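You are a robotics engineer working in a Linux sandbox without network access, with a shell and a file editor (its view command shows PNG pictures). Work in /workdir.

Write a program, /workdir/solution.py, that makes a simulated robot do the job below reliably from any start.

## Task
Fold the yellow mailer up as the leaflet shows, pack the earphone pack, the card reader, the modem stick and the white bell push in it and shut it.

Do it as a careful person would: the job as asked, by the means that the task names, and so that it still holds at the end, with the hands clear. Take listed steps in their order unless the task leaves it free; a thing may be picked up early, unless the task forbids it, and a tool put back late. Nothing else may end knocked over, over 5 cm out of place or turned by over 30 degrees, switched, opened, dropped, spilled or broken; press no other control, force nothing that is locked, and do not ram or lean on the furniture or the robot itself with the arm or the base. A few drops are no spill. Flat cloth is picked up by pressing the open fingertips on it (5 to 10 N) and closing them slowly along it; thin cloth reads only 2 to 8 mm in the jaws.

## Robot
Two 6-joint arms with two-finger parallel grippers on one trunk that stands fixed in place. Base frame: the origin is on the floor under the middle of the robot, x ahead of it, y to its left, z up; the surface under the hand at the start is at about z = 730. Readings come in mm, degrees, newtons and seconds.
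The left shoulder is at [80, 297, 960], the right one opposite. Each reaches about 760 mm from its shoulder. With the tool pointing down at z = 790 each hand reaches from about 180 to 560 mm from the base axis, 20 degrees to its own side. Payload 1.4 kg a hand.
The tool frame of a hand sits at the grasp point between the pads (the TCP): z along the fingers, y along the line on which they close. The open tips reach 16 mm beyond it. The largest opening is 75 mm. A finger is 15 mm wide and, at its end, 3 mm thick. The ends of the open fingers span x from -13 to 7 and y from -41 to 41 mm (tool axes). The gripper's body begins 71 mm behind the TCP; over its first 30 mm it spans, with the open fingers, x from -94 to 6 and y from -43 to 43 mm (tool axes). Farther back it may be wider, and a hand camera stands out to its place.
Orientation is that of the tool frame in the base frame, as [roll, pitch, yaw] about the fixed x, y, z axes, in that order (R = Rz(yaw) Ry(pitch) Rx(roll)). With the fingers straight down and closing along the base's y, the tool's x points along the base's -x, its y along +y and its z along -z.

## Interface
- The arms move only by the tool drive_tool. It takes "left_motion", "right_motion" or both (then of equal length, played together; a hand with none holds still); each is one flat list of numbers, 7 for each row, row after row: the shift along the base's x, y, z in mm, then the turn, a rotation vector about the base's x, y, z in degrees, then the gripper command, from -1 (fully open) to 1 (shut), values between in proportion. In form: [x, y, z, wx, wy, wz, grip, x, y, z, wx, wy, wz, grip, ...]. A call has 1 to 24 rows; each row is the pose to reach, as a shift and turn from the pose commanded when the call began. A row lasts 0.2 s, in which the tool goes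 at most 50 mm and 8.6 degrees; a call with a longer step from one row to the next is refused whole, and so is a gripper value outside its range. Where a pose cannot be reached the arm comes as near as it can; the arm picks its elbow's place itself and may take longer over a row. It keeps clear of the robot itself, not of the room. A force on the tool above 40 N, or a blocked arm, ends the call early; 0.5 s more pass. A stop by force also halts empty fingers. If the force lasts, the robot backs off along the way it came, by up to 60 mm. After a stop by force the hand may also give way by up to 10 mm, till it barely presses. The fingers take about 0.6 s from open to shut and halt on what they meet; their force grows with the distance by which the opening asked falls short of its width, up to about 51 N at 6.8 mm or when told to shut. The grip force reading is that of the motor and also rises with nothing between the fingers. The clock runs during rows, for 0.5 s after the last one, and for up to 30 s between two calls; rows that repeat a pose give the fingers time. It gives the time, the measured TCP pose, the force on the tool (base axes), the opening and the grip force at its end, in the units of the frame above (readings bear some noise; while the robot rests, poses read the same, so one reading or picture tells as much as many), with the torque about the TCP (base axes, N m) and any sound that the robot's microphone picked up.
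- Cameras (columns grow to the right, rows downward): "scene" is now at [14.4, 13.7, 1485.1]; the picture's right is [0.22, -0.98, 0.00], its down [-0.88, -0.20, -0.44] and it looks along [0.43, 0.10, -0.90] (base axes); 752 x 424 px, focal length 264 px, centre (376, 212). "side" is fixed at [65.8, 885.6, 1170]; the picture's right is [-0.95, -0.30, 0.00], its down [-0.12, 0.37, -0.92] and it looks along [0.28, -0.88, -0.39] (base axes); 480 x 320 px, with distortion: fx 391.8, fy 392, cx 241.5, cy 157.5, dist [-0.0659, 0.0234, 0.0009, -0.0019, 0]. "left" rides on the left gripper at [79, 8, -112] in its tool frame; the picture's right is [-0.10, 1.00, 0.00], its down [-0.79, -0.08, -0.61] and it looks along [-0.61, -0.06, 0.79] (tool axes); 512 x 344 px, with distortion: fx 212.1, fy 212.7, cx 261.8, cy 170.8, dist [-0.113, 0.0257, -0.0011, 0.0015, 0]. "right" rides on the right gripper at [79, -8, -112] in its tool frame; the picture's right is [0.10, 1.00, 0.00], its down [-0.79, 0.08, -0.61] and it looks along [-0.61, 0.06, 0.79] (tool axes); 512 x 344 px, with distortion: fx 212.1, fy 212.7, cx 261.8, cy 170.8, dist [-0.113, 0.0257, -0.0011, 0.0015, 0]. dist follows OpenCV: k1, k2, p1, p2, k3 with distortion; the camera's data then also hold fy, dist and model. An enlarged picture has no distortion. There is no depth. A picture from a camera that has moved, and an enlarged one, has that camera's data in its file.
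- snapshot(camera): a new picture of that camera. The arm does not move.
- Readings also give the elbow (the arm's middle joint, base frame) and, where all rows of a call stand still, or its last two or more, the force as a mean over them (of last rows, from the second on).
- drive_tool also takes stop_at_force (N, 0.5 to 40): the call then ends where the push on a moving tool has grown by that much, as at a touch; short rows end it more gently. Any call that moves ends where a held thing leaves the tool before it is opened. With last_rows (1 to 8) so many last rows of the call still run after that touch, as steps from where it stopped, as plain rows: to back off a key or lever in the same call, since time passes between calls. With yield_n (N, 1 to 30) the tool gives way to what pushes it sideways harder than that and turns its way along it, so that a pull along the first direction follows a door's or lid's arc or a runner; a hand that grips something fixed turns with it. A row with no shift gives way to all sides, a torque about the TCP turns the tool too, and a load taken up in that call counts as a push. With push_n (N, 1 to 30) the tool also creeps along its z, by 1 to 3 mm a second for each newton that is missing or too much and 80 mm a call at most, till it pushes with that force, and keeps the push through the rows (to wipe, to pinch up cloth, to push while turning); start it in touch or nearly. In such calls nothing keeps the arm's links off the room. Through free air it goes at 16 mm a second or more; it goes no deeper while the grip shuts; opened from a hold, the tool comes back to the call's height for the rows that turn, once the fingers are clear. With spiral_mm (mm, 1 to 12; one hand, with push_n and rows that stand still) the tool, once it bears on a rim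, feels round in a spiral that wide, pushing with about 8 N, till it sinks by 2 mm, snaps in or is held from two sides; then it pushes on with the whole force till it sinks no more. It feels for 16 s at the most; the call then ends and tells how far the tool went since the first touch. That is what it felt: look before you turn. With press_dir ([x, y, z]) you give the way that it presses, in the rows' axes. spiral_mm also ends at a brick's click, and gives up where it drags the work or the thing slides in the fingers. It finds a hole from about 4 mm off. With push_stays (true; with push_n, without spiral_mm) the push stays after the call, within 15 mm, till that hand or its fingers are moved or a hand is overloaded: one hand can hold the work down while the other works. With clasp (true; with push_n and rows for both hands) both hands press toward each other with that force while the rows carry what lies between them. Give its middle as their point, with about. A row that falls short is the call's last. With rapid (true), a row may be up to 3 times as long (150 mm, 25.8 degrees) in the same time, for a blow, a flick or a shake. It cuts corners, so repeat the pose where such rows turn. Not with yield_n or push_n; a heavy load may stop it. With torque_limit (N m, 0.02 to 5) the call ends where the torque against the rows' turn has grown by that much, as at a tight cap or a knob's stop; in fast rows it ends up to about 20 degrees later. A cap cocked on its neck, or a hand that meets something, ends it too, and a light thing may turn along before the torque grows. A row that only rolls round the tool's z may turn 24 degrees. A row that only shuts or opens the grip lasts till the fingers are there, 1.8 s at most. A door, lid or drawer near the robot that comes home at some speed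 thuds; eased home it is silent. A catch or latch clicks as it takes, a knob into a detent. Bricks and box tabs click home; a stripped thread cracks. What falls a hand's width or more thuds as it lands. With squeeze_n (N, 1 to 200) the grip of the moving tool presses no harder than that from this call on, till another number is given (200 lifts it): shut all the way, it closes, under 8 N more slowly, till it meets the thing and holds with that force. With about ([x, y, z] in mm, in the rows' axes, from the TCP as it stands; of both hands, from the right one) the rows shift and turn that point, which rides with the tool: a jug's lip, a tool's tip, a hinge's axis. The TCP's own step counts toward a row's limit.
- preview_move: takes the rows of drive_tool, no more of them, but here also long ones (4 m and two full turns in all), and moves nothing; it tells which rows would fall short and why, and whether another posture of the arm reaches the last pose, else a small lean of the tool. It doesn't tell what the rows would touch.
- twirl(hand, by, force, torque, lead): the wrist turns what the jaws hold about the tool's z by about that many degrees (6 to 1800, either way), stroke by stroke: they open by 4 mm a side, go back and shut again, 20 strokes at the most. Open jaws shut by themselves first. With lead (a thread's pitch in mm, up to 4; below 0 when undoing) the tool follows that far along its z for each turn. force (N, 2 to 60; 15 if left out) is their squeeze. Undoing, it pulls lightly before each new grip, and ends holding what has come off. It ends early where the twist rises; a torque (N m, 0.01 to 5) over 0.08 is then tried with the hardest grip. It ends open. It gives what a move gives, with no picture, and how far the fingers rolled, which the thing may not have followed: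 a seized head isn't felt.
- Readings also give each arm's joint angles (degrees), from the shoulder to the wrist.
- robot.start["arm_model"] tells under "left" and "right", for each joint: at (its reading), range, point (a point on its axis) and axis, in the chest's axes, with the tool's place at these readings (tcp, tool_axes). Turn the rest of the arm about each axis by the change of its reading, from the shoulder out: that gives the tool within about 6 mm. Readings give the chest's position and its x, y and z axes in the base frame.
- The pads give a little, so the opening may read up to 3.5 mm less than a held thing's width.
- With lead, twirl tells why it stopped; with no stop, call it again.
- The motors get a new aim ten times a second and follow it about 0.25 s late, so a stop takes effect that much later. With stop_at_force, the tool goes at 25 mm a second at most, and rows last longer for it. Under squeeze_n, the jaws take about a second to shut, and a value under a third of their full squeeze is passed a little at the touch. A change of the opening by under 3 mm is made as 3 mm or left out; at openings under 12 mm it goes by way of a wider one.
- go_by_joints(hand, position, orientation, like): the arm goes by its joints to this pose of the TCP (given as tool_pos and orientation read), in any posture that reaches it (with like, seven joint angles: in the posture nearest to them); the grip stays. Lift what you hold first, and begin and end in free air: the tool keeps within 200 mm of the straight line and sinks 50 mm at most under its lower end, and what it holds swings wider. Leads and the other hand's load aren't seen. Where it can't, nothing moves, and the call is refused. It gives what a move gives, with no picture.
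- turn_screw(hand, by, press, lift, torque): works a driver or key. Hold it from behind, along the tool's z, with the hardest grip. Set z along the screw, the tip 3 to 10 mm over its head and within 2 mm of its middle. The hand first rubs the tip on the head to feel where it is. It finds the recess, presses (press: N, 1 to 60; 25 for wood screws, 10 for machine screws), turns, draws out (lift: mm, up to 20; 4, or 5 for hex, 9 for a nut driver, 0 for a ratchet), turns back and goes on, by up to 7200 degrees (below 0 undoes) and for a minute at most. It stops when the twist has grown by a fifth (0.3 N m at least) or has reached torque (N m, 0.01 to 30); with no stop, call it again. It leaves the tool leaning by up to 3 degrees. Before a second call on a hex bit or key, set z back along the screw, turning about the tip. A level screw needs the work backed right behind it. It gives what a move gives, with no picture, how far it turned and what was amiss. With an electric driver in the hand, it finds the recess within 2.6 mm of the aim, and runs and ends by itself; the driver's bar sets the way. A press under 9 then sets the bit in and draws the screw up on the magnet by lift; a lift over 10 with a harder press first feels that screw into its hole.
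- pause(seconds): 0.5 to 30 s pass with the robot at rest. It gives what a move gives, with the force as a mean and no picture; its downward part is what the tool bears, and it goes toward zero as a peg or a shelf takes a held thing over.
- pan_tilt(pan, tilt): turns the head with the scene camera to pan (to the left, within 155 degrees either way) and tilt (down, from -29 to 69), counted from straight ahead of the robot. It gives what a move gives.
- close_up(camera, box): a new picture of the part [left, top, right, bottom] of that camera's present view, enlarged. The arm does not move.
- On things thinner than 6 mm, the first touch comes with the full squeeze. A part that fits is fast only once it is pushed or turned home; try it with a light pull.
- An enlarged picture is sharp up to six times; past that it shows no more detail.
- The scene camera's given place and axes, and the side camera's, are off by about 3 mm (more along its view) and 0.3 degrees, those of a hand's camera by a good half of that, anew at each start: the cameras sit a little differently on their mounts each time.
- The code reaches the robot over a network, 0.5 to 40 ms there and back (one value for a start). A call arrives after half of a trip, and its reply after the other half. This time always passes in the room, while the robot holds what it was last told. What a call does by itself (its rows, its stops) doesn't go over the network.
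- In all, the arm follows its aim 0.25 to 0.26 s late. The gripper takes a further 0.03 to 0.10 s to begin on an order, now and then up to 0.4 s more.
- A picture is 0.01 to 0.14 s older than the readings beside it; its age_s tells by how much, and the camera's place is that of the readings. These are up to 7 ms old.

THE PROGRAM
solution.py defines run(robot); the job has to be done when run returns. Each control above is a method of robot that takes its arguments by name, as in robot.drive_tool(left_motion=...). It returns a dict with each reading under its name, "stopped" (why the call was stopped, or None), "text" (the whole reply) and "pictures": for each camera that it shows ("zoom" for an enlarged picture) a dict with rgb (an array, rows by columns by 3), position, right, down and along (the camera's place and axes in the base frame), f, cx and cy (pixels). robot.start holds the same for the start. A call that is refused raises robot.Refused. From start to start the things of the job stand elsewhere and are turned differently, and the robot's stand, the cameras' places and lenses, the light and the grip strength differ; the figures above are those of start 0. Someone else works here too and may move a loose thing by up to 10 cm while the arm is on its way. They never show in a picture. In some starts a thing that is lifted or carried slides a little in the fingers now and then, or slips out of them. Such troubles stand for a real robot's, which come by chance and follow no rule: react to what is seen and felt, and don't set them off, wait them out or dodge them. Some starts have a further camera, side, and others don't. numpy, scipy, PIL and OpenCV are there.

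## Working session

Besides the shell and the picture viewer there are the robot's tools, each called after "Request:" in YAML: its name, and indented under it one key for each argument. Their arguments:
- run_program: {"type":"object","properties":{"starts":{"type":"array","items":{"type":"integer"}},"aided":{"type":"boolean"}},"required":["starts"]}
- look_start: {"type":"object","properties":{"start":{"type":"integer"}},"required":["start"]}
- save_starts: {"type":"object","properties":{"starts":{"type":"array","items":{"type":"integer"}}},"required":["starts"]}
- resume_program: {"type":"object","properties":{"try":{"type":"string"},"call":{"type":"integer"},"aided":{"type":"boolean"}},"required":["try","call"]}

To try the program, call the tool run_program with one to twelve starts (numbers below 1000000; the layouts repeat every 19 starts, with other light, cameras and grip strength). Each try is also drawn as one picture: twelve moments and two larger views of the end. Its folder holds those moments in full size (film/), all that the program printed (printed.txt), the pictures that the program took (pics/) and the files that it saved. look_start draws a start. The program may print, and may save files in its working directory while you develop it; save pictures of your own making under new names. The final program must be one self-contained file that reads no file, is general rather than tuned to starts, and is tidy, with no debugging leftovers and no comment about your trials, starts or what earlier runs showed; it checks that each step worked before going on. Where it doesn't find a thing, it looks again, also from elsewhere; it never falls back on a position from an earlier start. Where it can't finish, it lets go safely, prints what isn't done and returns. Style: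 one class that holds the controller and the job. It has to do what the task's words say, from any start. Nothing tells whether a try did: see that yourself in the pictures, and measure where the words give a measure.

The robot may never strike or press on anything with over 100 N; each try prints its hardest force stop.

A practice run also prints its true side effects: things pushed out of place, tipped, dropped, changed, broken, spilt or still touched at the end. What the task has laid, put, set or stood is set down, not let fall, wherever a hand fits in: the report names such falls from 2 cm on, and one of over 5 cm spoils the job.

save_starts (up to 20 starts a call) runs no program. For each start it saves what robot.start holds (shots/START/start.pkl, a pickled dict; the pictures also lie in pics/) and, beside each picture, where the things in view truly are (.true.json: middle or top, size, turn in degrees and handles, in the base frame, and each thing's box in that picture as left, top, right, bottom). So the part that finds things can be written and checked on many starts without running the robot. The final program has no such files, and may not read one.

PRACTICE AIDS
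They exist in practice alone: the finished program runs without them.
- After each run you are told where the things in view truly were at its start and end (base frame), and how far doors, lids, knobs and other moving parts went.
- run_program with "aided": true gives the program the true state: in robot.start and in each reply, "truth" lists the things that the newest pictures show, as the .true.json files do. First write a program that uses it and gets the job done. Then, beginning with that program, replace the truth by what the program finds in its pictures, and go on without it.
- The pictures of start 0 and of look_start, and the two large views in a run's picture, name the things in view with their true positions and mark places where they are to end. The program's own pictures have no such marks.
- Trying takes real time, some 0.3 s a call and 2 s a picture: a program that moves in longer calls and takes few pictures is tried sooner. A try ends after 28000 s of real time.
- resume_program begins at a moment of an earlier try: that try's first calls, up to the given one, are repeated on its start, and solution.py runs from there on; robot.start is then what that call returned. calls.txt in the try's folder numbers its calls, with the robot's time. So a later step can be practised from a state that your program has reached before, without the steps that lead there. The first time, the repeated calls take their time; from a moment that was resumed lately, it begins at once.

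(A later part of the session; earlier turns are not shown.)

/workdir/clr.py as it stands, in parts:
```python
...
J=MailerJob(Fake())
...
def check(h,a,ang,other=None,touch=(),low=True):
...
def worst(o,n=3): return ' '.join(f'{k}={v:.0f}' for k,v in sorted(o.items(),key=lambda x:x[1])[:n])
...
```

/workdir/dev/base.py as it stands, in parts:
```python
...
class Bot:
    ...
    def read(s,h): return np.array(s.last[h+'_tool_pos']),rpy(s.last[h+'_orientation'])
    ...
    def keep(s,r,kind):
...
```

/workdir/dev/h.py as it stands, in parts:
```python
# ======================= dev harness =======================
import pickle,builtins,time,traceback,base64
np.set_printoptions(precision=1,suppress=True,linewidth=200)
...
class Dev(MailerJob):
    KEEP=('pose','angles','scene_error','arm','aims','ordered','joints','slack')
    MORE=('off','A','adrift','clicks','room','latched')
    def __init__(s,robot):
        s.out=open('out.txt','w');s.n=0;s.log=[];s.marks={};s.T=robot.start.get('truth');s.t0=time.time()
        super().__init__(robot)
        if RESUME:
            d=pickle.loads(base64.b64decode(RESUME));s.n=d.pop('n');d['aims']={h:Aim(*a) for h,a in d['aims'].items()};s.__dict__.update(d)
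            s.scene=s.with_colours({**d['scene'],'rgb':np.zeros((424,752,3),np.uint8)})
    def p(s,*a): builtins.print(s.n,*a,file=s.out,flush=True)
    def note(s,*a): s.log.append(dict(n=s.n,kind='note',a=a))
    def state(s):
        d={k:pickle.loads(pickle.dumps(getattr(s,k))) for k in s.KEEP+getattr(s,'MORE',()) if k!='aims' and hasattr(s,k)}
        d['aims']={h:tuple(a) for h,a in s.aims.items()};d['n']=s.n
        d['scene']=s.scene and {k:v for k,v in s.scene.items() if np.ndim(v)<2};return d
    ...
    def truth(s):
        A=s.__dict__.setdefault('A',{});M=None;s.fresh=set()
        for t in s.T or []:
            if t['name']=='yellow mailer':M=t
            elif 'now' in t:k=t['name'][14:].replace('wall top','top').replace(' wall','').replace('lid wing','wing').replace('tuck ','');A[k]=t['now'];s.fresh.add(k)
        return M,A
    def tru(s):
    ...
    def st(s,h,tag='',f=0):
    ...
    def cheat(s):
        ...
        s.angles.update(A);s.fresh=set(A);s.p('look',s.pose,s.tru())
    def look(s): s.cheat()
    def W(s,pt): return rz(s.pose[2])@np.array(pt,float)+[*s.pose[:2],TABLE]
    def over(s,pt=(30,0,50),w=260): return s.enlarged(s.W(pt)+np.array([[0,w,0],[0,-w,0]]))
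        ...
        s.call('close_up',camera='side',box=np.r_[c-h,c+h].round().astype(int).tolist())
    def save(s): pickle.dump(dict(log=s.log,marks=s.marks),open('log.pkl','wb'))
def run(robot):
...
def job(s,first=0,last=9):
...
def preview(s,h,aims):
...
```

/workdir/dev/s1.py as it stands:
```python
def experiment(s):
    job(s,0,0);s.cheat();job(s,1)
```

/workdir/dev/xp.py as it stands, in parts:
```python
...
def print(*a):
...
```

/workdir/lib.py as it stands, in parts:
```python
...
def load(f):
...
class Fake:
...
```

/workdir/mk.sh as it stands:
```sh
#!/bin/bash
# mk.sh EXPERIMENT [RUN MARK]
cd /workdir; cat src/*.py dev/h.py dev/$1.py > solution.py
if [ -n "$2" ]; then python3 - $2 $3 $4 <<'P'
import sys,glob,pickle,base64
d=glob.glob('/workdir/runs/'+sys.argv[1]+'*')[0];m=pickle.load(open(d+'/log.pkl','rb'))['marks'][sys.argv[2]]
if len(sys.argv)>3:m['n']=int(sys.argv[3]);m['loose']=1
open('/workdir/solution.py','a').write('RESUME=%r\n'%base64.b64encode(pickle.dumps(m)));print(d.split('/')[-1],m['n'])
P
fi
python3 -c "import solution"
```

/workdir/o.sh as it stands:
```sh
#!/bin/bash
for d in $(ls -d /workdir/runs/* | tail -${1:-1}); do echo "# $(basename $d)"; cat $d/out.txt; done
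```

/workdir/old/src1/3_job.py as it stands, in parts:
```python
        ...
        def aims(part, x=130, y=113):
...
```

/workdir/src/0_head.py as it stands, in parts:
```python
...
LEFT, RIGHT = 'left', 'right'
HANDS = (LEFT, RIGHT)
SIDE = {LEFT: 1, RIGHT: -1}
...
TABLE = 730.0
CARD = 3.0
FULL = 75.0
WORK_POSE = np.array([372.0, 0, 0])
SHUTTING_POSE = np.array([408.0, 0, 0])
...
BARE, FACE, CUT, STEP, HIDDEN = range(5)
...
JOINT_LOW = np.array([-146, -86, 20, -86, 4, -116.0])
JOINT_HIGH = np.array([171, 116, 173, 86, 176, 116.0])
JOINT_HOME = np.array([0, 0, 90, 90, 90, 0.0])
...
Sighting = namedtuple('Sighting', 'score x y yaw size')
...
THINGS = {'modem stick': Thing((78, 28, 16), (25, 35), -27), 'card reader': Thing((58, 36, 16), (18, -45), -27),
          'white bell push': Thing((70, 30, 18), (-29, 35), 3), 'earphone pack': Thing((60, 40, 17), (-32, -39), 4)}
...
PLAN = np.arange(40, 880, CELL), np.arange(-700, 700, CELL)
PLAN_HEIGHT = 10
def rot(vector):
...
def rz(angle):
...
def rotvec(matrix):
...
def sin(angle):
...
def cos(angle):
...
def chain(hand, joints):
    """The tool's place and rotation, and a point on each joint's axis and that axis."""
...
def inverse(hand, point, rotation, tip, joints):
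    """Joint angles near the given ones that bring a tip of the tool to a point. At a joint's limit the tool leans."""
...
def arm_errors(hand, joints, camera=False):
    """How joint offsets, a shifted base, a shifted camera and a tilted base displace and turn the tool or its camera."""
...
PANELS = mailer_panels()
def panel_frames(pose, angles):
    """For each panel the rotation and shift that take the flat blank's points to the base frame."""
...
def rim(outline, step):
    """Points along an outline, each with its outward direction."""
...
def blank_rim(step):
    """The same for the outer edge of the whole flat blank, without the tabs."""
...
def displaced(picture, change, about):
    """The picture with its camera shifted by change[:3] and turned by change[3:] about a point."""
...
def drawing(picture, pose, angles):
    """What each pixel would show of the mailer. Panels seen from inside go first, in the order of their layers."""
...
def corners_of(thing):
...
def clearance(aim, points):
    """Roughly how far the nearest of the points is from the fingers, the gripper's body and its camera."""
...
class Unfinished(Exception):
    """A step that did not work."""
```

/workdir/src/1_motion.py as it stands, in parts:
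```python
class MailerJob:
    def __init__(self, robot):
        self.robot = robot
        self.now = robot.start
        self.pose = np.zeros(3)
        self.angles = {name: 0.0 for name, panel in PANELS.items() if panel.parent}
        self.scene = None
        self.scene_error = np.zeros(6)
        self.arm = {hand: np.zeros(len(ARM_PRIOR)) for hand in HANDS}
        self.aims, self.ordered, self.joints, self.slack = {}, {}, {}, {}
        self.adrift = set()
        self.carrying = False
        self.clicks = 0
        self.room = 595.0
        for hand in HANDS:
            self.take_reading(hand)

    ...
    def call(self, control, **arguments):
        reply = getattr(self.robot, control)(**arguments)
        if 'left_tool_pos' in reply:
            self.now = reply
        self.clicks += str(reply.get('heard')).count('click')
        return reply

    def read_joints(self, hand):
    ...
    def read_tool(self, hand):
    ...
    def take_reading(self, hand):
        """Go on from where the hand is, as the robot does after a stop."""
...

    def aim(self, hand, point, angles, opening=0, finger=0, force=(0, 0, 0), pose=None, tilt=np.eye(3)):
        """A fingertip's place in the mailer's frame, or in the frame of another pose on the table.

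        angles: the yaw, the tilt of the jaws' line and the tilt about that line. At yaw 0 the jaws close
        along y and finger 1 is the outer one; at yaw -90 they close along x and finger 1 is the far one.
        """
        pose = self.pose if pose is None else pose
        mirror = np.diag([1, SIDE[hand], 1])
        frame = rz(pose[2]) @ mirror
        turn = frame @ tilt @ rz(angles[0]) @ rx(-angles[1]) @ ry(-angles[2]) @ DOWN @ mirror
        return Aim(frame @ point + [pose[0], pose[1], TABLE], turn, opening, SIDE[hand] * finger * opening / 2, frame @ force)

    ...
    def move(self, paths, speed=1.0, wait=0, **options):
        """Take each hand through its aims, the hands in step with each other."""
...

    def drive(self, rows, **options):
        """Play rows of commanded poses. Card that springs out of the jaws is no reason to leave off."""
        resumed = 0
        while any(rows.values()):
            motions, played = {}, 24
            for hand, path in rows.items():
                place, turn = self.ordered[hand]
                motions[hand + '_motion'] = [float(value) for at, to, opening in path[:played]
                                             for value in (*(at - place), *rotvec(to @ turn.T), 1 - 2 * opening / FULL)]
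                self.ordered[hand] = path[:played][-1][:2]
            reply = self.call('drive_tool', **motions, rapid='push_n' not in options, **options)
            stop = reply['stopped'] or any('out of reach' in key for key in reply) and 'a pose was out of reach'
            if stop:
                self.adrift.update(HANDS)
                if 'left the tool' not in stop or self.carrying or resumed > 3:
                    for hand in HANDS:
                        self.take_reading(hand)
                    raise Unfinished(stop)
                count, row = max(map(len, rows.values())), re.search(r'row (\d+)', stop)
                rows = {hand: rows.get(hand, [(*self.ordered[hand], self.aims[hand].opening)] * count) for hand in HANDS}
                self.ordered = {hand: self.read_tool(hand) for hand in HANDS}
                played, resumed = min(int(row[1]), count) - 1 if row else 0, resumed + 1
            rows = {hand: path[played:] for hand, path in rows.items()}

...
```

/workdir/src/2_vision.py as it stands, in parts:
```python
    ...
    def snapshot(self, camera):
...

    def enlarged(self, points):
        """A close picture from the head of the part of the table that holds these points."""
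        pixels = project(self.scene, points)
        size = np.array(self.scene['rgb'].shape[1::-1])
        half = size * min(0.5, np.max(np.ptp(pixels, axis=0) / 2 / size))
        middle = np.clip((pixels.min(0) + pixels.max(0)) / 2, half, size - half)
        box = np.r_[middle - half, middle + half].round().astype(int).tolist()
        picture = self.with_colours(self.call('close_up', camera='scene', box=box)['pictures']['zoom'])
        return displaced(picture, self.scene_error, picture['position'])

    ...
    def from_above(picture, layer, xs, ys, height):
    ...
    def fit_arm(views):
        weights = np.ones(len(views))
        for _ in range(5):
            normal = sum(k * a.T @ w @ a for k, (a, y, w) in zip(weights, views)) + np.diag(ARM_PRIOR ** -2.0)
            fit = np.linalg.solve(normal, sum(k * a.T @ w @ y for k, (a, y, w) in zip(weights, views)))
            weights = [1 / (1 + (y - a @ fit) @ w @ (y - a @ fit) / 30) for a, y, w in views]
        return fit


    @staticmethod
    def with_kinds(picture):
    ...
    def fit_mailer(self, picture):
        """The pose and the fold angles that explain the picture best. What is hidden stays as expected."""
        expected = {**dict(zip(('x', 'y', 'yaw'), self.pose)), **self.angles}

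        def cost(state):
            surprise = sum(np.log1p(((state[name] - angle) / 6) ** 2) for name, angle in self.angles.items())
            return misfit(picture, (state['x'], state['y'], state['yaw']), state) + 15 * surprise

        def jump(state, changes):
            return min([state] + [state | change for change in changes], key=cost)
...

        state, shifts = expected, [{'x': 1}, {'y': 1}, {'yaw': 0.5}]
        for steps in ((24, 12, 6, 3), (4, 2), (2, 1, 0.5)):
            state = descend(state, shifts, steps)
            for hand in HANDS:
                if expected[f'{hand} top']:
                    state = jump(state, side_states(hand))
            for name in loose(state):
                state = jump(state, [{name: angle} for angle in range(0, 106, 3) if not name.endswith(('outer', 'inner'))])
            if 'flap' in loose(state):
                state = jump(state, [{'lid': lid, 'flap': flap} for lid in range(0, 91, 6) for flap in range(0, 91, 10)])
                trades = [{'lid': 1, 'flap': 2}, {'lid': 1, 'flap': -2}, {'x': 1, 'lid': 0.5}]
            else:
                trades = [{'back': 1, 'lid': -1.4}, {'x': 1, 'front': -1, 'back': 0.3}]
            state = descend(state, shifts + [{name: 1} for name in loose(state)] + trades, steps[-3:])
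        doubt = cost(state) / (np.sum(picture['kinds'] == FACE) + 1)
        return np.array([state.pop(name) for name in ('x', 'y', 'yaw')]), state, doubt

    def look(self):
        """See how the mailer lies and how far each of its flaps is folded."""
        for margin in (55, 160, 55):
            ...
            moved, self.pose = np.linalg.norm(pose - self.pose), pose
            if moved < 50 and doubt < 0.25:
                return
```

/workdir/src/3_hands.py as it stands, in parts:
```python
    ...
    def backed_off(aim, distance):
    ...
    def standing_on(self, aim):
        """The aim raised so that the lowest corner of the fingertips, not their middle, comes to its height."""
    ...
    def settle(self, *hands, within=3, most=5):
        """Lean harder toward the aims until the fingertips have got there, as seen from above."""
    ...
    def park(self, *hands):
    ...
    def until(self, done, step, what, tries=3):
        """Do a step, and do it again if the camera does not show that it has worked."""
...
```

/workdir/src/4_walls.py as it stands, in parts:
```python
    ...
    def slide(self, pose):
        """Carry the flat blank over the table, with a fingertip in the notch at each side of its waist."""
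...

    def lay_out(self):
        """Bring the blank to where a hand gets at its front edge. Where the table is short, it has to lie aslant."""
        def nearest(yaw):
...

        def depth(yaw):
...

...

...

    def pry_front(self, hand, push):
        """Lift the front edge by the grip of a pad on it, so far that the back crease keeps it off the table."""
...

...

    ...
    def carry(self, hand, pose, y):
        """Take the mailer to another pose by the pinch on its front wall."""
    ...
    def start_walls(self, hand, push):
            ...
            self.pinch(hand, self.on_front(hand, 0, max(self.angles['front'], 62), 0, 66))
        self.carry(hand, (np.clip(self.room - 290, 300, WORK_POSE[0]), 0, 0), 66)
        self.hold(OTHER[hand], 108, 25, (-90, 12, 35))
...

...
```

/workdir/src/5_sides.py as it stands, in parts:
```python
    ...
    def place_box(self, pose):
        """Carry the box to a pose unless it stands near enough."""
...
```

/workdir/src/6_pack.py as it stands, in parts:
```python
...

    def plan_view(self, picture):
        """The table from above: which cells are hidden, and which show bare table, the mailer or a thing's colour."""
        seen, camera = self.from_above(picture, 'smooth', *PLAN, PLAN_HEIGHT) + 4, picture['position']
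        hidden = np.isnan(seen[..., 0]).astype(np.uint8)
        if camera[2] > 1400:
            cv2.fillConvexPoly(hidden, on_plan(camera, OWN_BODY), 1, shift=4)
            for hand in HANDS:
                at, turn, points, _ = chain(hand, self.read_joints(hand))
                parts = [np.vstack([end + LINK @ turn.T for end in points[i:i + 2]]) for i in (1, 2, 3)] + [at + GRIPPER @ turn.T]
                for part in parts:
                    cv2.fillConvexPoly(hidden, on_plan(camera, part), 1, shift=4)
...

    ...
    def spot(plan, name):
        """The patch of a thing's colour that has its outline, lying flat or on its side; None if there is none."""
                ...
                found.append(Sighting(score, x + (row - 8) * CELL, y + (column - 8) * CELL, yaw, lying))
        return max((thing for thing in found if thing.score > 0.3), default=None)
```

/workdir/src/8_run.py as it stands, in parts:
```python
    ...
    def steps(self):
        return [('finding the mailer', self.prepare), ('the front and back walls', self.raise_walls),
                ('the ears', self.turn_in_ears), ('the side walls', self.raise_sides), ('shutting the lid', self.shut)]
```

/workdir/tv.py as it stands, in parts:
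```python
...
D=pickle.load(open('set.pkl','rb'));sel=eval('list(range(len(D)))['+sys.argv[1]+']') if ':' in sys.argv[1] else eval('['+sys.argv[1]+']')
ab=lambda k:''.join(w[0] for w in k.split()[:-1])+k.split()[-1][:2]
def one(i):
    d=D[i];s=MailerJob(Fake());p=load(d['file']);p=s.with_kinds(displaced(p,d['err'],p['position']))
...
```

```bash
cd /workdir && python3 - <<'P'
f='src/6_pack.py';t=open(f).read()
t=t.replace('''    def plan_view(self, picture):
        """The table from above: which cells are hidden, and which show bare table, the mailer or a thing's colour."""
        seen, camera = self.from_above(picture, 'smooth', *PLAN, PLAN_HEIGHT) + 4, picture['position']
        hidden = np.isnan(seen[..., 0]).astype(np.uint8)
        if camera[2] > 1400:
''','''    def plan_view(self, name):
        """A camera's view from above: which cells are hidden, and which show bare table, the mailer or a thing's colour."""
        picture = self.trued(name)
        seen, camera = self.from_above(picture, 'smooth', *PLAN, PLAN_HEIGHT) + 4, picture['position']
        far = np.hypot(PLAN[0][:, None] - camera[0], PLAN[1] - camera[1]) > 1.5 * (camera[2] - TABLE)
        hidden = np.uint8(far | np.isnan(seen[..., 0]))
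        if name == 'scene':
''')
t=t.replace("thing.score > 0.3)","thing.score > 0.4)")
t+='''
    def find(self, name):
        """Look for a thing from the head and the hands, if need be from one place after another."""
        for lookout in (None, ((300, 430, 150), (-90, 0, -20)), ((540, 400, 170), (-90, 0, -20)), ((310, 230, 170), (-60, 0, 0))):
            if lookout:
                self.move({hand: self.aim(hand, *lookout, FULL, pose=np.zeros(3)) for hand in HANDS}, speed=2, wait=1)
            for camera in ('scene', *HANDS):
                plan = self.plan_view(camera)
                seen = {other: thing for other in THINGS if (thing := self.spot(plan, other))}
                self.things.update(seen)
                if name in seen:
                    if lookout:
                        self.park(*HANDS)
                    return seen[name]
        self.park(*HANDS)
        raise Unfinished(f'the {name} was not found')

    # ------------------------------------------------------------------ moving and packing them

    def in_box(self, thing):
        """A thing's corners in the mailer's frame."""
        return (corners_of(thing) - [self.pose[0], self.pose[1], TABLE]) @ rz(self.pose[2])

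    def obstacles(self, name):
        """Points on the mailer, on the other things, on the robot's front and where the leaflet may stand."""
        points = [corners_of(thing._replace(size=thing.size * np.array([part, 1, 1])))
                  for other, thing in self.things.items() if other != name for part in (1, 0.35)]
        for panel, (turn, shift) in panel_frames(self.pose, self.angles).items():
            edge = rim(PANELS[panel].outline, 12)[:, :2]
            points.append(np.vstack([edge, (edge + edge.mean(0)) / 2]) @ turn[:, :2].T + shift)
        for y in range(-400, 401, 20):
            points.append([(180, y, 800), (180, y, 840), (180, y, 880)]
                          + [(self.room + 25 + height / 5, y, TABLE + height) for height in range(10, 250, 30)])
        points = np.vstack(points)
        return points[points[:, 2] > TABLE + 2 * CARD]

    def grip_on(self, hand, thing, angles, opening):
        floor = CARD * np.all(np.abs(self.in_box(thing).mean(0)[:2]) < (60, 90))
        return self.standing_on(self.aim(hand, (thing.x, thing.y * SIDE[hand], floor + 3), angles, opening, pose=np.zeros(3)))

    def reaches(self, hand, aim):
        tip = np.array([-1, aim.shift, 16])
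        joints = inverse(hand, aim.point, aim.rotation, tip, JOINT_HOME)
        at, turn = chain(hand, joints)[:2]
        spare = np.minimum(joints - JOINT_LOW, JOINT_HIGH - joints).min()
        return np.linalg.norm(at + turn @ tip - aim.point) + np.linalg.norm(rotvec(turn @ aim.rotation.T)) < 1 and spare > 2

    def best_grip(self, hand, name):
        """The hand's angles and opening for a grip across a thing that is in reach and clear of all else."""
        thing, points, grips = self.things[name], self.obstacles(name), []
        for turn, tilt, lean, play in itertools.product((0, 180), (0, 14, -14, 27, -27), (15, 0, 30, -15, -30), (34, 12)):
            angles, opening = ((SIDE[hand] * thing.yaw + turn + 175) % 360 - 175, tilt, lean), thing.size[1] + play
            cramped = max(0, 15 - clearance(self.grip_on(hand, thing, angles, opening), points))
            grips.append((cramped + abs(angles[0] + 45) / 100 + abs(tilt) / 7 + abs(lean - 15) / 15 - play / 8, angles, opening))
        for _, angles, opening in sorted(grips):
            aim = self.grip_on(hand, thing, angles, opening)
            if angles[0] < 125 and self.reaches(hand, aim) and self.reaches(hand, self.backed_off(aim, 70)):
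                return angles, opening
        raise Unfinished(f'the {name} is out of reach')

    def beside_mailer(self, hand, yaw, opening):
        return self.aim(hand, (370, 330, 130), (yaw, 0, 10), opening, pose=np.zeros(3))

    def check_held(self, hand, name):
        if self.now[hand + '_opening'] < 10:
            raise Unfinished(f'the {name} is not in the fingers')

    def take(self, hand, name):
        """Come over a thing, see from there where it is now, and pick it up. Returns the hand's angles."""
        yaw = 0
        for _ in range(4):
            planned, (angles, opening) = self.things[name], self.best_grip(hand, name)
            over = self.backed_off(self.grip_on(hand, planned, angles, opening), 70)
            self.move({hand: [self.beside_mailer(hand, (yaw + angles[0]) / 2, opening), self.backed_off(over, 45)]}, speed=2)
            self.move({hand: over}, wait=1)
            thing = self.spot(self.plan_view(hand), name)
            self.note('seen', name, planned, thing, angles, opening)
            if not thing:
                raise Unfinished(f'the {name} is not under the hand')
            self.things[name], turn = thing, (thing.yaw - planned.yaw + 90) % 180 - 90
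            yaw = angles[0] + SIDE[hand] * turn
            if np.hypot(thing.x - planned.x, thing.y - planned.y) < 22 and abs(turn) < 20:
                break
        else:
            raise Unfinished(f'the {name} does not lie still')
        aim = self.grip_on(hand, thing, (yaw, *angles[1:]), opening - planned.size[1] + thing.size[1])
        self.move({hand: self.backed_off(aim, thing.size[2] + 12)})
        self.settle(hand, within=2)
        self.move({hand: aim._replace(force=self.aims[hand].force)}, speed=0.4)
        self.move({hand: self.aims[hand]._replace(opening=0)}, wait=7, squeeze_n=12)
        self.st(hand, 'gripped')
        self.check_held(hand, name)
        return yaw, *angles[1:]

    def transfer(self, name, pose, place, tilt):
        """Pick a thing up and set it down crosswise, with the foot of its near side at a place in the frame of a pose."""
        def aim(opening, tilt):
            return self.aim(hand, np.multiply(place, [1, SIDE[hand], 1]) + height * Z, (-90, tilt, np.clip(lean, 3, 30)),
                            opening, -1, pose=pose)

        hand = LEFT if self.things[name].y > 0 else RIGHT
        yaw, _, lean = self.take(hand, name)
        width, height = self.now[hand + '_opening'] + 1, np.clip(self.tip(hand)[2], 3, 9)
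        down, over = aim(width, tilt)._replace(opening=0), self.backed_off(aim(width, min(tilt, -8)), 108)._replace(opening=0)
        self.carrying = True
        self.move({hand: self.backed_off(self.aims[hand], 80)})
        self.move({hand: [self.backed_off(self.aims[hand], 25), self.beside_mailer(hand, (yaw - 90) / 2, 0), over]}, speed=1.5)
        self.check_held(hand, name)
        self.move({hand: self.backed_off(down, 26)})
        self.settle(hand, within=2)
        self.move({hand: down._replace(force=self.aims[hand].force - Z)}, speed=0.3, wait=1)
        self.st(hand, 'put', -1)
        self.check_held(hand, name)
        self.carrying = False
        free = self.aims[hand]._replace(opening=width + 11, shift=down.shift * (1 + 4 / width))
        self.move({hand: free}, wait=4)
        self.move({hand: [self.backed_off(free, 40), over._replace(opening=free.opening)]}, squeeze_n=200)
        self.move({hand: self.beside_mailer(hand, -60, FULL)}, speed=2)

    def clear_table(self):
        """Set aside the things that lie where the blank or the hands will have to go."""
        def off_zone(x, y):
            return -cv2.pointPolygonTest(zone, (float(x), float(y)), True)

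        def set_aside():
            thing, bare = self.things[name], cv2.blur(np.float32(self.plan_view('scene')['bare']), (50, 40))
            spots = [(np.hypot(x - thing.x, y - thing.y) + 1500 * (1 - bare[np.searchsorted(PLAN[0], x), np.searchsorted(PLAN[1], y)])
                      + sum(10 * max(0, 125 - np.hypot(x - other.x, y - other.y)) for other in self.things.values() if other != thing), x, y)
                     for x in range(300, 561, 20) for y in np.sign(thing.y) * np.arange(240, 461, 20) if off_zone(x, y) > 68]
            if not spots:
                raise Unfinished('there is no free place on the table')
            self.transfer(name, (*min(spots)[1:], 0), (-thing.size[1] / 2, 0, 0), 0)

        edge = blank_rim(20)[:, :2]
        swept = [edge @ rz(yaw)[:2, :2].T + (x, y) for x, y, yaw in (self.pose, self.lay_out_pose(), self.swing_pose())]
        zone = cv2.convexHull(np.float32(np.vstack(swept + [WORK_POSE[:2] + [(x, y) for x in (-50, 100) for y in (-280, 280)]])))
        for name in THINGS:
            self.find(name)
        for name in sorted(THINGS, key=lambda name: -abs(self.things[name].y)):
            self.until(lambda: off_zone(*self.find(name)[1:3]) > 45, set_aside, f'setting the {name} aside', 4)

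    def packed(self, name):
        """Whether a thing lies in the box, clear of where the lid's wings and its tuck flap will go."""
        x, y, _ = self.in_box(self.find(name)).T
        self.note('packed', name, self.things[name], x.min(), x.max(), y.min(), y.max())
        return np.all((x > -45) & (x < 72) & (np.abs(y) < np.where(x < 12, 84, 97)))

    def pack(self):
        for name, thing in THINGS.items():
            def step():
                self.place_box(SHUTTING_POSE)
                self.transfer(name, self.pose, (*thing.place, CARD), thing.tilt)

            self.until(lambda: self.packed(name), step, f'packing the {name}', 5)
'''
open(f,'w').write(t)

f='src/2_vision.py';t=open(f).read()
t=t.replace('''    def enlarged(self''','''    def trued(self, camera):
        """A picture with its camera where it has been found to be."""
        picture = self.snapshot(camera)
        if camera not in HANDS:
            return displaced(picture, self.scene_error, picture['position'])
        error = arm_errors(camera, self.read_joints(camera), camera=True) @ self.arm[camera]
        return displaced(picture, error, self.read_tool(camera)[0])

    def enlarged(self''')
t=t.replace("""        return fit


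""","""        return fit

""")
t=t.replace("""                state = jump(state, [{name: angle} for angle in range(0, 106, 3) if not name.endswith(('outer', 'inner'))])
""","""                if not name.endswith(('outer', 'inner')):
                    state = jump(state, [{name: angle} for angle in range(0, 94 if name == 'lid' else 106, 3)])
""")
t=t.replace("for flap in range(0, 91, 10)])","for flap in range(-40, 91, 10)])")
t=t.replace("""        doubt = cost(state) / (np.sum(picture['kinds'] == FACE) + 1)
        return np.array([state.pop(name) for name in ('x', 'y', 'yaw')]), state, doubt
""","""        pose = np.array([state.pop(name) for name in ('x', 'y', 'yaw')])
        return pose, state, np.mean(picture['kinds'][drawing(picture, pose, state) == FACE] == BARE)
""")
t=t.replace("if moved < 50 and doubt < 0.25:","self.note('look', picture, doubt)\n            if moved < 50 and doubt < 0.1:")
t=t.replace('''"""The pose and the fold angles that explain the picture best. What is hidden stays as expected."""''','''"""The pose and fold angles that explain the picture best, and the part of the mailer that is not seen there.

        What is hidden stays as expected.
        """''')
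open(f,'w').write(t)

f='src/1_motion.py';t=open(f).read()
t=t.replace("        self.scene = None\n","        self.things = {}\n        self.scene = None\n")
t=t.replace("""        reply = getattr(self.robot, control)(**arguments)
""","""        try:
            reply = getattr(self.robot, control)(**arguments)
        except self.robot.Refused as refusal:
            self.break_off(str(refusal))
""")
t=t.replace('''    def aim(self, hand''','''    def break_off(self, reason):
        self.adrift.update(HANDS)
        self.carrying = False
        for hand in HANDS:
            self.take_reading(hand)
        raise Unfinished(reason)

    def aim(self, hand''')
t=t.replace("""                    for hand in HANDS:
                        self.take_reading(hand)
                    raise Unfinished(stop)
""","""                    self.break_off(stop)
""")
t=t.replace('''    def drive(self, rows''','''    def eased(self, rows, scale):
        """The rows with more put in where a step would be too long for one."""
        eased = {hand: [(*self.ordered[hand], None)] for hand in rows}
        for row in zip(*rows.values()):
            ways = [(path, at - path[-1][0], rotvec(to @ path[-1][1].T), opening)
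                    for path, (at, to, opening) in zip(eased.values(), row)]
            count = int(max(max(np.linalg.norm(shift) / 46, np.linalg.norm(turn) / 7.5) for _, shift, turn, _ in ways) / scale) + 1
            for path, shift, turn, opening in ways:
                place, rotation, _ = path[-1]
                path += [(place + part * shift, rot(part * turn) @ rotation, opening) for part in np.linspace(0, 1, count + 1)[1:]]
        return {hand: path[1:] for hand, path in eased.items()}

    def drive(self, rows''')
t=t.replace("""        resumed = 0
        while any(rows.values()):
            motions, played = {}, 24
""","""        resumed, rapid = 0, 'push_n' not in options
        while any(rows.values()):
            rows, motions = self.eased(rows, 3 if rapid else 1), {}
            turned = [max(np.linalg.norm(rotvec(to @ self.ordered[hand][1].T)) for hand, (_, to, _) in zip(rows, row))
                      for row in zip(*rows.values())]
            played = next((index for index, angle in enumerate(turned[:24]) if angle > 120), 24)
""")
t=t.replace("rapid='push_n' not in options,","rapid=rapid,")
open(f,'w').write(t)

f='src/4_walls.py';t=open(f).read()
a=t.index("    def lay_out(self):");b=t.index("    def pry_front")
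t=t[:a]+'''    def lay_out_pose(self):
        """The nearest pose in which a hand gets at the blank's front edge. Where the table is short, it lies aslant."""
        def nearest(yaw):
            return 232 + 134 * cos(yaw) - 7 * sin(abs(yaw))

        def depth(yaw):
            return 297 * cos(yaw) + 72 * sin(abs(yaw))

        x, y, yaw = self.pose
        self.room = max(self.room, x + depth(yaw))
        if nearest(yaw) - 10 < x < 420 and abs(y) < 85:
            return self.pose
        yaw = np.copysign(next((a for a in np.arange(abs(yaw), 50) if nearest(a) + depth(a) <= self.room), 50), yaw)
        return np.array([np.clip(x, nearest(yaw), 395), np.clip(y, -60, 60), yaw])

    def swing_pose(self):
        return np.clip(self.room - 290, 300, WORK_POSE[0]), 0, 0

    def lay_out(self):
        self.until(lambda: self.lay_out_pose() is self.pose, lambda: self.slide(self.lay_out_pose()), 'laying out the blank', 4)

'''+t[b:]
t=t.replace("self.carry(hand, (np.clip(self.room - 290, 300, WORK_POSE[0]), 0, 0), 66)","self.carry(hand, self.swing_pose(), 66)")
open(f,'w').write(t)

f='src/8_run.py';t=open(f).read()
t=t.replace("""('finding the mailer', self.prepare), ('the front""","""('finding the mailer', self.prepare), ('making room', self.clear_table),
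                ('the front""").replace("('shutting the lid'","('packing', self.pack), ('shutting the lid'")
open(f,'w').write(t)

f='dev/h.py';t=open(f).read()
t=t.replace("MORE=('off','A','adrift','clicks','room','latched')","MORE=('off','A','adrift','clicks','room','latched','TT')")
t=t.replace("""    def note(s,*a): s.log.append(dict(n=s.n,kind='note',a=a))
""","""    def keep(s,pic,tag):
        f='p%03d%s'%(s.n,tag);cv2.imwrite(f+'.jpg',pic['rgb'][:,:,::-1],[cv2.IMWRITE_JPEG_QUALITY,98,cv2.IMWRITE_JPEG_SAMPLING_FACTOR,cv2.IMWRITE_JPEG_SAMPLING_FACTOR_444])
        s.pics[f]={k:v for k,v in pic.items() if np.ndim(v)<2}|{'jpg':open(f+'.jpg','rb').read()};os.remove(f+'.jpg');return f
    def sg(s,n,g):
        if not g:return 'None'
        t=s.TT.get(n);return '%.2f(%d,%d,%d)%s'%(g.score,g.x,g.y,g.yaw,'S'*(g.size!=THINGS[n].size))+('e(%d,%d,%d)'%(g.x-t['centre'][0],g.y-t['centre'][1],(g.yaw-t['yaw']+90)%180-90) if t else '')
    def note(s,*a):
        if a[0]=='look':
            s.log[-1]['pic']=s.keep(a[1],'look');M,A=s.truth()
            e=' '.join('%s=%.0f/%.0f'%(ab(k),s.angles[k],A[k]) for k in sorted(s.fresh) if abs(s.angles[k]-A[k])>5 and not(k[-3:]in('top','ner') and A[k]>78))
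            d=s.pose-[*M['centre'][:2],M['yaw']+90] if M else 0
            s.p('look',np.round(d).astype(int),'d%.2f'%a[2] if a[2]>.03 else '',s.tru(),'!!'+e if e else '')
        elif a[0]=='seen':s.p('seen',a[1][0],s.sg(a[1],a[2]),s.sg(a[1],a[3]),np.round(a[4]),a[5])
        elif a[0]=='packed':
            if abs(a[3])<80 and abs(a[5])<120:s.p('packed',a[1][0],s.sg(a[1],a[2]),np.round(a[3:]))
        else:s.log.append(dict(n=s.n,kind='note',a=a))
    def trued(s,c):
        p=super().trued(c);s.log[-1]['pic']=s.keep(p,c);return p
""")
t=t.replace("s.out=open('out.txt','w');","s.out=open('out.txt','w');s.pics={};s.TT={};")
t=t.replace("import pickle,builtins","ab=lambda k:''.join(w[0] for w in k.split()[:-1])+k.split()[-1][:2]\nimport os,pickle,builtins")
t=t.replace("            elif 'now' in t:","            elif t['name'] in THINGS:s.TT[t['name']]=t\n            elif 'now' in t:")
t=t.replace("    def look(s): s.cheat()\n","")
t=t.replace("dict(log=s.log,marks=s.marks)","dict(log=s.log,marks=s.marks,pics=s.pics)")
t=t.replace("d['aims']={h:tuple(a) for h,a in s.aims.items()};","d['aims']={h:tuple(a) for h,a in s.aims.items()};d['things']={h:tuple(a) for h,a in s.things.items()};")
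t=t.replace("s.__dict__.update(d)","d['things']={h:Sighting(*a) for h,a in d.get('things',{}).items()};s.__dict__.update(d)")
open(f,'w').write(t)
open('dev/s1.py','w').write("def experiment(s):\n    s.mute=('ear','inner','outer','top');job(s,5,6)\n")
P
grep -h -i "refused" runs/059_start7/out.txt; cat > /tmp/g2.py <<'P'
exec(open('lib.py').read())
import time
for k in range(19):
    s=MailerJob(Fake(k));T={}
    for f in glob.glob(f'shots/{k}/pics/*.true.json'):
        d=json.load(open(f));T.update({t['name']:t for t in (d if isinstance(d,list) else d['things'])})
    M=T['yellow mailer'];s.pose=np.array([*M['centre'][:2],M['yaw']+90]);s.things={n:Sighting(1,*T[n]['centre'][:2],T[n]['yaw']%180,THINGS[n].size) for n in THINGS}
    edge = blank_rim(20)[:, :2]
    swept = [edge @ rz(yaw)[:2, :2].T + (x, y) for x, y, yaw in (s.pose, s.lay_out_pose(), s.swing_pose())]
    zone = cv2.convexHull(np.float32(np.vstack(swept + [WORK_POSE[:2] + [(x, y) for x in (-50, 100) for y in (-280, 280)]])))
    o='%d %s'%(k,s.lay_out_pose().round() if s.lay_out_pose() is not s.pose else '');t0=time.time()
    for n,g in s.things.items():
        h=LEFT if g.y>0 else RIGHT
        try:a,op=s.best_grip(h,n);c=clearance(s.grip_on(h,g,a,op),s.obstacles(n))
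        except Unfinished as e:o+=' '+n[0]+' UNREACH';continue
        o+=' '+n[0]+'*'*(-cv2.pointPolygonTest(zone,(g.x,g.y),True)<45)+('(%d,%d,%d)o%d c%d'%(*a,op-g.size[1],c) if a[1:]!=(0,15) or c<15 else '')
    print(o)
P
python3 /tmp/g2.py
```

```text
Refused: row 9 steps farther than a row can; nothing moved
0 [350.  60. -25.] m c w(32,-14,-15)o34 c15 e*
1  m*(-70,0,30)o34 c29 c w* e
2  m c w e
3 [348.  60.  27.] m c* w e*
4  m* c w* e(-75,0,0)o34 c19
5 [325. -60. -43.] m* c(-27,27,15)o34 c19 w* e
6  m* c* w(-41,0,30)o34 c23 e
7 [325. -48. -43.] m* c(-85,27,15)o12 c1 w e*
8 [325.   9. -43.] m(-29,-27,30)o34 c12 c w* e*
9 [339.  44. -34.] m* c w(4,0,-15)o34 c18 e*
10  m c* w*(-27,0,0)o34 c18 e*(45,0,-15)o34 c18
11 [338.  60. -35.] m c* w e*
12  m c* w e(-82,-14,15)o34 c36
13 [395. -25.  27.] m c w(11,27,30)o34 c40 e(67,14,15)o34 c58
14 [384. -60. -34.] m* c* w e
15  m*(34,27,30)o34 c17 c(-69,0,15)o34 c14 w* e(-88,-14,15)o34 c19
16  m c* w e
17 [330. -35.  40.] m c* w* e
18 [325. -26. -43.] m* c* w(-13,0,-15)o34 c32 e
```

```bash
cd /workdir && python3 - <<'P'
f='src/6_pack.py';t=open(f).read()
t=t.replace("""        for turn, tilt, lean, play in itertools.product((0, 180), (0, 14, -14, 27, -27), (15, 0, 30, -15, -30), (34, 12)):
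            angles, opening = ((SIDE[hand] * thing.yaw + turn + 175) % 360 - 175, tilt, lean), thing.size[1] + play
""","""        for turn, skew, tilt, lean, play in itertools.product((0, 180), (0, 20, -20), (0, 14, -14), (15, 0, 30, -12, -24, 42), (30, 12)):
            angles = (SIDE[hand] * thing.yaw + turn + skew + 175) % 360 - 175, tilt, lean
            opening = min(thing.size[1] + play + 0.4 * abs(skew), FULL)
""")
t=t.replace("abs(tilt) / 7 + abs(lean - 15) / 15 - play / 8","abs(skew) / 9 + abs(tilt) / 4 + abs(lean - 15) / 15 - play / 8")
t=t.replace("""        self.move({hand: self.aims[hand]._replace(opening=0)}, wait=7, squeeze_n=12)
""","""        closed = self.grip_on(hand, thing, (yaw, *angles[1:]), thing.size[1])
        self.move({hand: closed._replace(opening=0, force=self.aims[hand].force)}, wait=7, squeeze_n=12)
""")
open(f,'w').write(t)
open('dev/s1.py','w').write('''def experiment(s):
    for (x,y,ang,o) in [(200,-342,(-85,14,15),50),(200,-342,(-65,14,-12),56),(200,-342,(-65,14,-24),56),(200,-342,(-105,14,42),56),(200,-342,(5,0,-24),75),(215,-342,(-85,14,15),50),(185,-451,(-27,14,15),66),(185,-451,(-47,14,0),66),(185,-451,(-47,0,15),66)]:
        a=s.standing_on(s.aim(RIGHT,(x,-y,3),ang,o,pose=np.zeros(3)))
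        s.p(x,y,ang,preview(s,RIGHT,[s.backed_off(a,115),a])[:230])
    s.mute=('ear','inner','outer','top');job(s,5,6)
''')
P
./mk.sh s1 063 s3
```

```text
063_start4 348
```

Request:
resume_program:
  try: "063_start4"
  call: 348
  aided: true

```text
start 4: the program ran to its end; ended at 651 s after 119 calls; force stops 0; side effects: parcel bell was dropped, not set down; white bell push was let fall 17 cm into its place; picture: runs/065_start4/film.png
truly, at the start (base frame, mm): yellow mailer middle [409.0, -74.0, 731.0], turned -95.0 degrees; earphone pack middle [264.0, -315.0, 738.0], turned -105.0 degrees; yellow mailer inside top [413.0, -74.0, 733.0], turned -95.0 degrees; card reader middle [438.0, -457.0, 738.0], turned -132.0 degrees; modem stick middle [370.0, 271.0, 738.0], turned -105.0 degrees; white bell push middle [521.0, 169.0, 739.0], turned 97.0 degrees; yellow mailer left front ear middle [328.0, 56.0, 731.0], turned to -0.0 degrees (shut 90.0, open 0.0); yellow mailer left wall top middle [423.0, 91.0, 731.0], turned to 0.0 degrees (shut 90.0, open 0.0); yellow mailer left outer wall middle [420.0, 56.0, 731.0], turned to 0.0 degrees (shut 90.0, open 0.0); yellow mailer left inner wall middle [425.0, 125.0, 731.0], turned to 0.0 degrees (shut 90.0, open 0.0); yellow mailer front wall middle [317.0, -66.0, 731.0], turned to 0.0 degrees (shut 90.0, open 0.0); yellow mailer right front ear middle [308.0, -188.0, 731.0], turned to -0.0 degrees (shut 90.0, open 0.0); yellow mailer left back ear middle [511.0, 41.0, 731.0], turned to 0.0 degrees (shut 90.0, open 0.0); yellow mailer right wall top middle [396.0, -238.0, 731.0], turned to 0.0 degrees (shut 90.0, open 0.0); yellow mailer right inner wall middle [393.0, -272.0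, 731.0], turned to 0.0 degrees (shut 90.0, open 0.0); yellow mailer right outer wall middle [399.0, -203.0, 731.0], turned to 0.0 degrees (shut 90.0, open 0.0)
truly, at the end (base frame, mm): yellow mailer middle [412.0, -2.0, 731.0], turned -91.0 degrees; earphone pack middle [264.0, -315.0, 738.0], turned -105.0 degrees; yellow mailer inside top [416.0, -2.0, 733.0], turned -91.0 degrees; card reader middle [446.0, -49.0, 741.0], turned -92.0 degrees; modem stick middle [452.0, 27.0, 741.0], turned -91.0 degrees; white bell push middle [385.0, 5.0, 742.0], turned -84.0 degrees; yellow mailer right lid wing middle [466.0, -113.0, 855.0], turned to 0.2 degrees (shut 90.0, open 0.0); yellow mailer right wall top middle [410.0, -97.0, 794.0], turned to 92.3 degrees (shut 90.0, open 0.0); yellow mailer left lid wing middle [469.0, 107.0, 855.0], turned to -1.0 degrees (shut 90.0, open 0.0); yellow mailer right front ear middle [377.0, -97.0, 762.0], turned to 89.5 degrees (shut 90.0, open 0.0); yellow mailer left wall top middle [413.0, 93.0, 795.0], turned to 89.4 degrees (shut 90.0, open 0.0); yellow mailer right outer wall middle [410.0, -101.0, 763.0], turned to 89.6 degrees (shut 90.0, open 0.0); yellow mailer left front ear middle [379.0, 93.0, 762.0], turned to 89.5 degrees (shut 90.0, open 0.0); yellow mailer right inner wall middle [410.0, -94.0, 763.0], turned to 87.0 degrees (shut 90.0, open 0.0); yellow mailer left outer wall middle [413.0, 96.0, 763.0], turned to 89.6 degrees (shut 90.0, open 0.0); yellow mailer left inner wall middle [413.0, 89.0, 764.0], turned to 90.0 degrees (shut 90.0, open 0.0)
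truly, parts that move: yellow mailer left front ear turns from 90 (shut) to 0 (open) degrees: -0 at the start, -0 to 91.3 on the way, 89.5 at the end; yellow mailer left wall top turns from 90 (shut) to 0 (open) degrees: 0 at the start, 0 to 90.9 on the way, 89.4 at the end; yellow mailer left outer wall turns from 90 (shut) to 0 (open) degrees: 0 at the start, 0 to 90.4 on the way, 89.6 at the end; yellow mailer left inner wall turns from 90 (shut) to 0 (open) degrees: 0 at the start, 0 to 112.4 on the way, 90 at the end; yellow mailer front wall turns from 90 (shut) to 0 (open) degrees: 0 at the start, 0 to 90.7 on the way, 90.4 at the end; yellow mailer right front ear turns from 90 (shut) to 0 (open) degrees: -0 at the start, -0 to 89.5 on the way, 89.5 at the end; yellow mailer left back ear turns from 90 (shut) to 0 (open) degrees: 0 at the start, 0 to 91.2 on the way, 89.5 at the end; yellow mailer right wall top turns from 90 (shut) to 0 (open) degrees: 0 at the start, 0 to 93.9 on the way, 92.3 at the end
```

```bash
cd /workdir && ./o.sh 1 | cut -c1-260
```

```text
# 065_start4
348 200 -342 (-85, 14, 15) right hand would fall short: row 2 (row 2: the arm would meet the robot's body; short by 47.0 mm and 0.0 degrees; no clear posture reaches the last pose from here; it does with the tool turned by [-9.0, 11.0, 6.0] degrees about th
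348 200 -342 (-65, 14, -12) every row is in reach
348 200 -342 (-65, 14, -24) every row is in reach
348 200 -342 (-105, 14, 42) every row is in reach
348 200 -342 (5, 0, -24) every row is in reach
348 215 -342 (-85, 14, 15) every row is in reach
348 185 -451 (-27, 14, 15) right hand would fall short: row 2 (row 2: the arm would meet the robot's body; short by 83.0 mm and 1.0 degrees; no clear posture reaches the last pose from here)
348 185 -451 (-47, 14, 0) right hand would fall short: row 2 (row 2: the arm would meet the robot's body; short by 68.0 mm and 1.0 degrees; no clear posture reaches the last pose from here; it does with the tool turned by [-2.0, 29.0, 6.0] degrees about th
348 185 -451 (-47, 0, 15) right hand would fall short: row 1, 2 (row 1: the arm would meet the robot's body; short by 37.0 mm and 11.0 degrees; no clear posture reaches the last pose from here)
354 carried l [-62.5  22.6  34.3] F [-3  1  0] o2 M[407, -1, 732],0,t0 ba=90 fr=90 li=7
359 look [-2  0  0]  M[407, -2, 731],0,t0 lwi=-1 
362 seen m 0.70(366,242,69)e(-3,-1,-4) 0.73(370,246,69)e(1,3,-4) [-111    0   15] 58.0
366 gripped l [-36.7 246.9   3.8] F [0 0 1] o27 M[407, -2, 731],0,t0 ba=90 fl=-1 fr=90 lwi=-1 li=7
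371 put l [24.1 34.9  6.1] F [-3  2  2] o27 M[407, -2, 731],0,t0 ba=90 fr=90 lwi=-1 li=7
376 look [-2 -1  0]  M[411, -2, 731],-1,t0 lwi=-1 
377 packed m 0.64(448,24,90)Se(-3,-3,2) [ 29.  47. -11.  67.]
383 seen c 0.67(440,-456,45)e(2,1,-3) 0.81(438,-456,45)e(0,1,-3) [-45   0  15] 66.0
386 gripped r [ 40.2 449.6   2.7] F [-2  0  1] o36 M[411, -2, 731],-1,t0 lwi=-1
393 put r [17.8 44.5  6.5] F [-5  3  2] o36 M[411, -2, 731],-1,t0 ba=90 fr=90 li=7
398 look [-2 -1  0] d0.05 M[412, -2, 731],-1,t0 lwi=-1 
399 packed c 0.86(448,-50,87)e(2,-1,-1) [ 19.  57. -76. -17.]
403 seen w 0.69(530,180,123)e(-6,0,0) 0.83(534,178,120)e(-2,-2,-3) [-57   0  15] 60.0
406 gripped l [122.7 181.5   4.3] F [-7  2  1] o30 M[412, -2, 731],-1,t0 ba=90 fl=-1 fr=90 lwi=-1 li=7
409 STOP stopped in row 3 (left hand): the arm was blocked (forearm on something outside); the []
409 packing the white bell push: stopped in row 3 (left hand): the arm was blocked (forearm on something outside); the commanded pose is now the measured one
414 HEARD thud
417 look [-2 -1  0] d0.08 M[412, -2, 731],-1,t0 lwi=-1 
418 packed w 0.77(384,4,96)e(-1,-1,0) [-46.  -8. -30.  43.]
421 seen w 0.77(384,4,96)e(-1,-1,0) None [-84   0  30] 60.0
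421 packing the white bell push: the white bell push is not under the hand
427 look [-2 -1  0] d0.08 M[412, -2, 731],-1,t0 lwi=-1 
428 packed w 0.77(384,4,96)e(-1,-1,0) [-46.  -8. -30.  43.]
431 seen w 0.77(384,4,96)e(-1,-1,0) None [-84   0  30] 60.0
431 packing the white bell push: the white bell push is not under the hand
437 look [-2 -1  0] d0.08 M[412, -2, 731],-1,t0 lwi=-1 
438 packed w 0.77(384,4,96)e(-1,-1,0) [-46.  -8. -30.  43.]
441 seen w 0.77(384,4,96)e(-1,-1,0) None [-84   0  30] 60.0
441 packing the white bell push: the white bell push is not under the hand
447 look [-2 -1  0] d0.08 M[412, -2, 731],-1,t0 lwi=-1 
448 packed w 0.77(384,4,96)e(-1,-1,0) [-46.  -8. -30.  43.]
451 seen w 0.77(384,4,96)e(-1,-1,0) None [-84   0  30] 60.0
451 packing the white bell push: the white bell push is not under the hand
457 look [-2 -1  0] d0.08 M[412, -2, 731],-1,t0 lwi=-1 
458 packed w 0.77(384,4,96)e(-1,-1,0) [-46.  -8. -30.  43.]
458 UNFINISHED packing the white bell push did not work
458 end t=649 real=209
```

```bash
cd /workdir && python3 - <<'P'
exec(open('clr.py').read())
L=pickle.load(open('runs/065_start4/log.pkl','rb'))['log']
for e in L:
    if 406<=e['n']<=411 and 'now' in e:print(e['n'],e['now']['left_tool_pos'],e['now']['left_orientation'],e['now']['left_joint angles'],e['now']['left_contact_force'],e['now']['left_opening'])
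J.pose=np.array([408.,0,0]);ang={k:90 for k in J.angles}|{'lid':7,'flap':0,'left wing':0,'right wing':0}
for a in(3,0,-4,-8):
  for b in(0,15,25,35,42):
    A=J.aim(LEFT,(-29,35,7),(-90,a,b),32,-1);print(a,b,worst(check(LEFT,A,ang),4),'|',worst(check(LEFT,J.backed_off(A,40),ang),2))
P
```

```text
406 [532.3, 182.6, 747.5] [-178.7, 13.4, 122.3] [14.0, 60.1, 0.0, 66.8, 44.3, 79.9, -43.1] [-7.0, 1.8, 0.8] 29.5
407 [519.7, 200.9, 822.0] [-178.4, 12.7, 122.1] [12.3, 50.4, 0.0, 67.4, 54.4, 79.9, -45.1] [-2.6, -0.4, -1.9] 29.5
408 [380.0, 69.0, 853.0] [173.3, 13.4, 89.3] [38.1, 25.6, 0.0, 102.1, 38.8, 83.6, -51.1] [-5.7, 6.2, -1.0] 29.5
409 [396.2, 53.6, 810.6] [178.9, 14.2, 90.9] [36.7, 37.0, 0.0, 94.0, 39.4, 79.5, -51.4] [5.3, -4.0, 0.2] 29.5
410 [396.2, 53.7, 810.4] [179.0, 14.2, 90.9] [36.7, 37.0, 0.0, 94.0, 39.4, 79.4, -51.4] [1.3, -1.5, -0.3] 29.5
411 [396.2, 53.7, 810.4] [179.0, 14.2, 90.9] [36.7, 37.0, 0.0, 94.0, 39.4, 79.4, -51.4] [1.9, -1.2, -0.4] 29.5
3 0 arm/flap=-0 arm/lid=3 root/front=8 body/flap=14 | arm/flap=2 arm/lid=6
3 15 arm/lid=-1 arm/flap=1 root/front=9 body/flap=14 | arm/flap=-1 body/lid=9
3 25 arm/lid=-1 arm/flap=1 root/front=7 arm/left wing=12 | arm/flap=-0 body/lid=8
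3 35 arm/lid=-1 arm/left wing=1 arm/flap=1 root/left inner=3 | tip/left inner=4 tip/left top=4
3 42 root/left top=-1 body/left outer=-1 root/left inner=-1 body/left top=-1 | tip/left top=-1 root/left top=-1
0 0 arm/flap=-1 arm/lid=2 root/front=5 tip/front=12 | arm/flap=-1 arm/lid=13
0 15 arm/flap=-1 arm/lid=2 root/front=6 tip/front=12 | arm/flap=3 body/lid=17
0 25 arm/flap=-1 arm/lid=2 root/front=3 arm/left wing=11 | arm/flap=3 body/lid=16
0 35 arm/lid=-1 arm/flap=1 root/front=3 root/left inner=6 | arm/flap=3 tip/left inner=6
0 42 root/left top=-1 root/left inner=-1 arm/lid=-0 root/left outer=0 | tip/left top=-1 tip/left inner=-0
-4 0 arm/flap=0 root/front=1 arm/lid=4 tip/front=10 | arm/flap=2 tip/front=16
-4 15 arm/flap=-1 root/front=2 arm/lid=6 tip/front=9 | arm/flap=-1 tip/front=14
-4 25 root/front=-1 arm/flap=0 arm/lid=5 tip/front=9 | arm/flap=-1 tip/front=12
-4 35 root/front=-1 arm/lid=0 arm/flap=2 root/left inner=5 | tip/left inner=5 tip/left top=5
-4 42 root/left top=-1 body/left outer=-1 root/left inner=-1 root/front=-1 | tip/left top=-0 tip/left inner=-0
-8 0 root/front=-1 tip/front=7 arm/flap=13 arm/lid=17 | tip/front=11 arm/flap=17
-8 15 root/front=-1 tip/front=6 arm/flap=12 arm/lid=18 | tip/front=10 arm/flap=15
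-8 25 root/front=-1 tip/front=5 arm/flap=10 body/front=13 | tip/front=8 arm/flap=14
-8 35 root/front=-1 root/left inner=4 root/left top=4 tip/front=5 | tip/left inner=4 tip/left top=4
-8 42 root/front=-1 body/left outer=-1 root/left inner=-1 body/left top=-1 | root/left outer=-1 root/left top=-1
```

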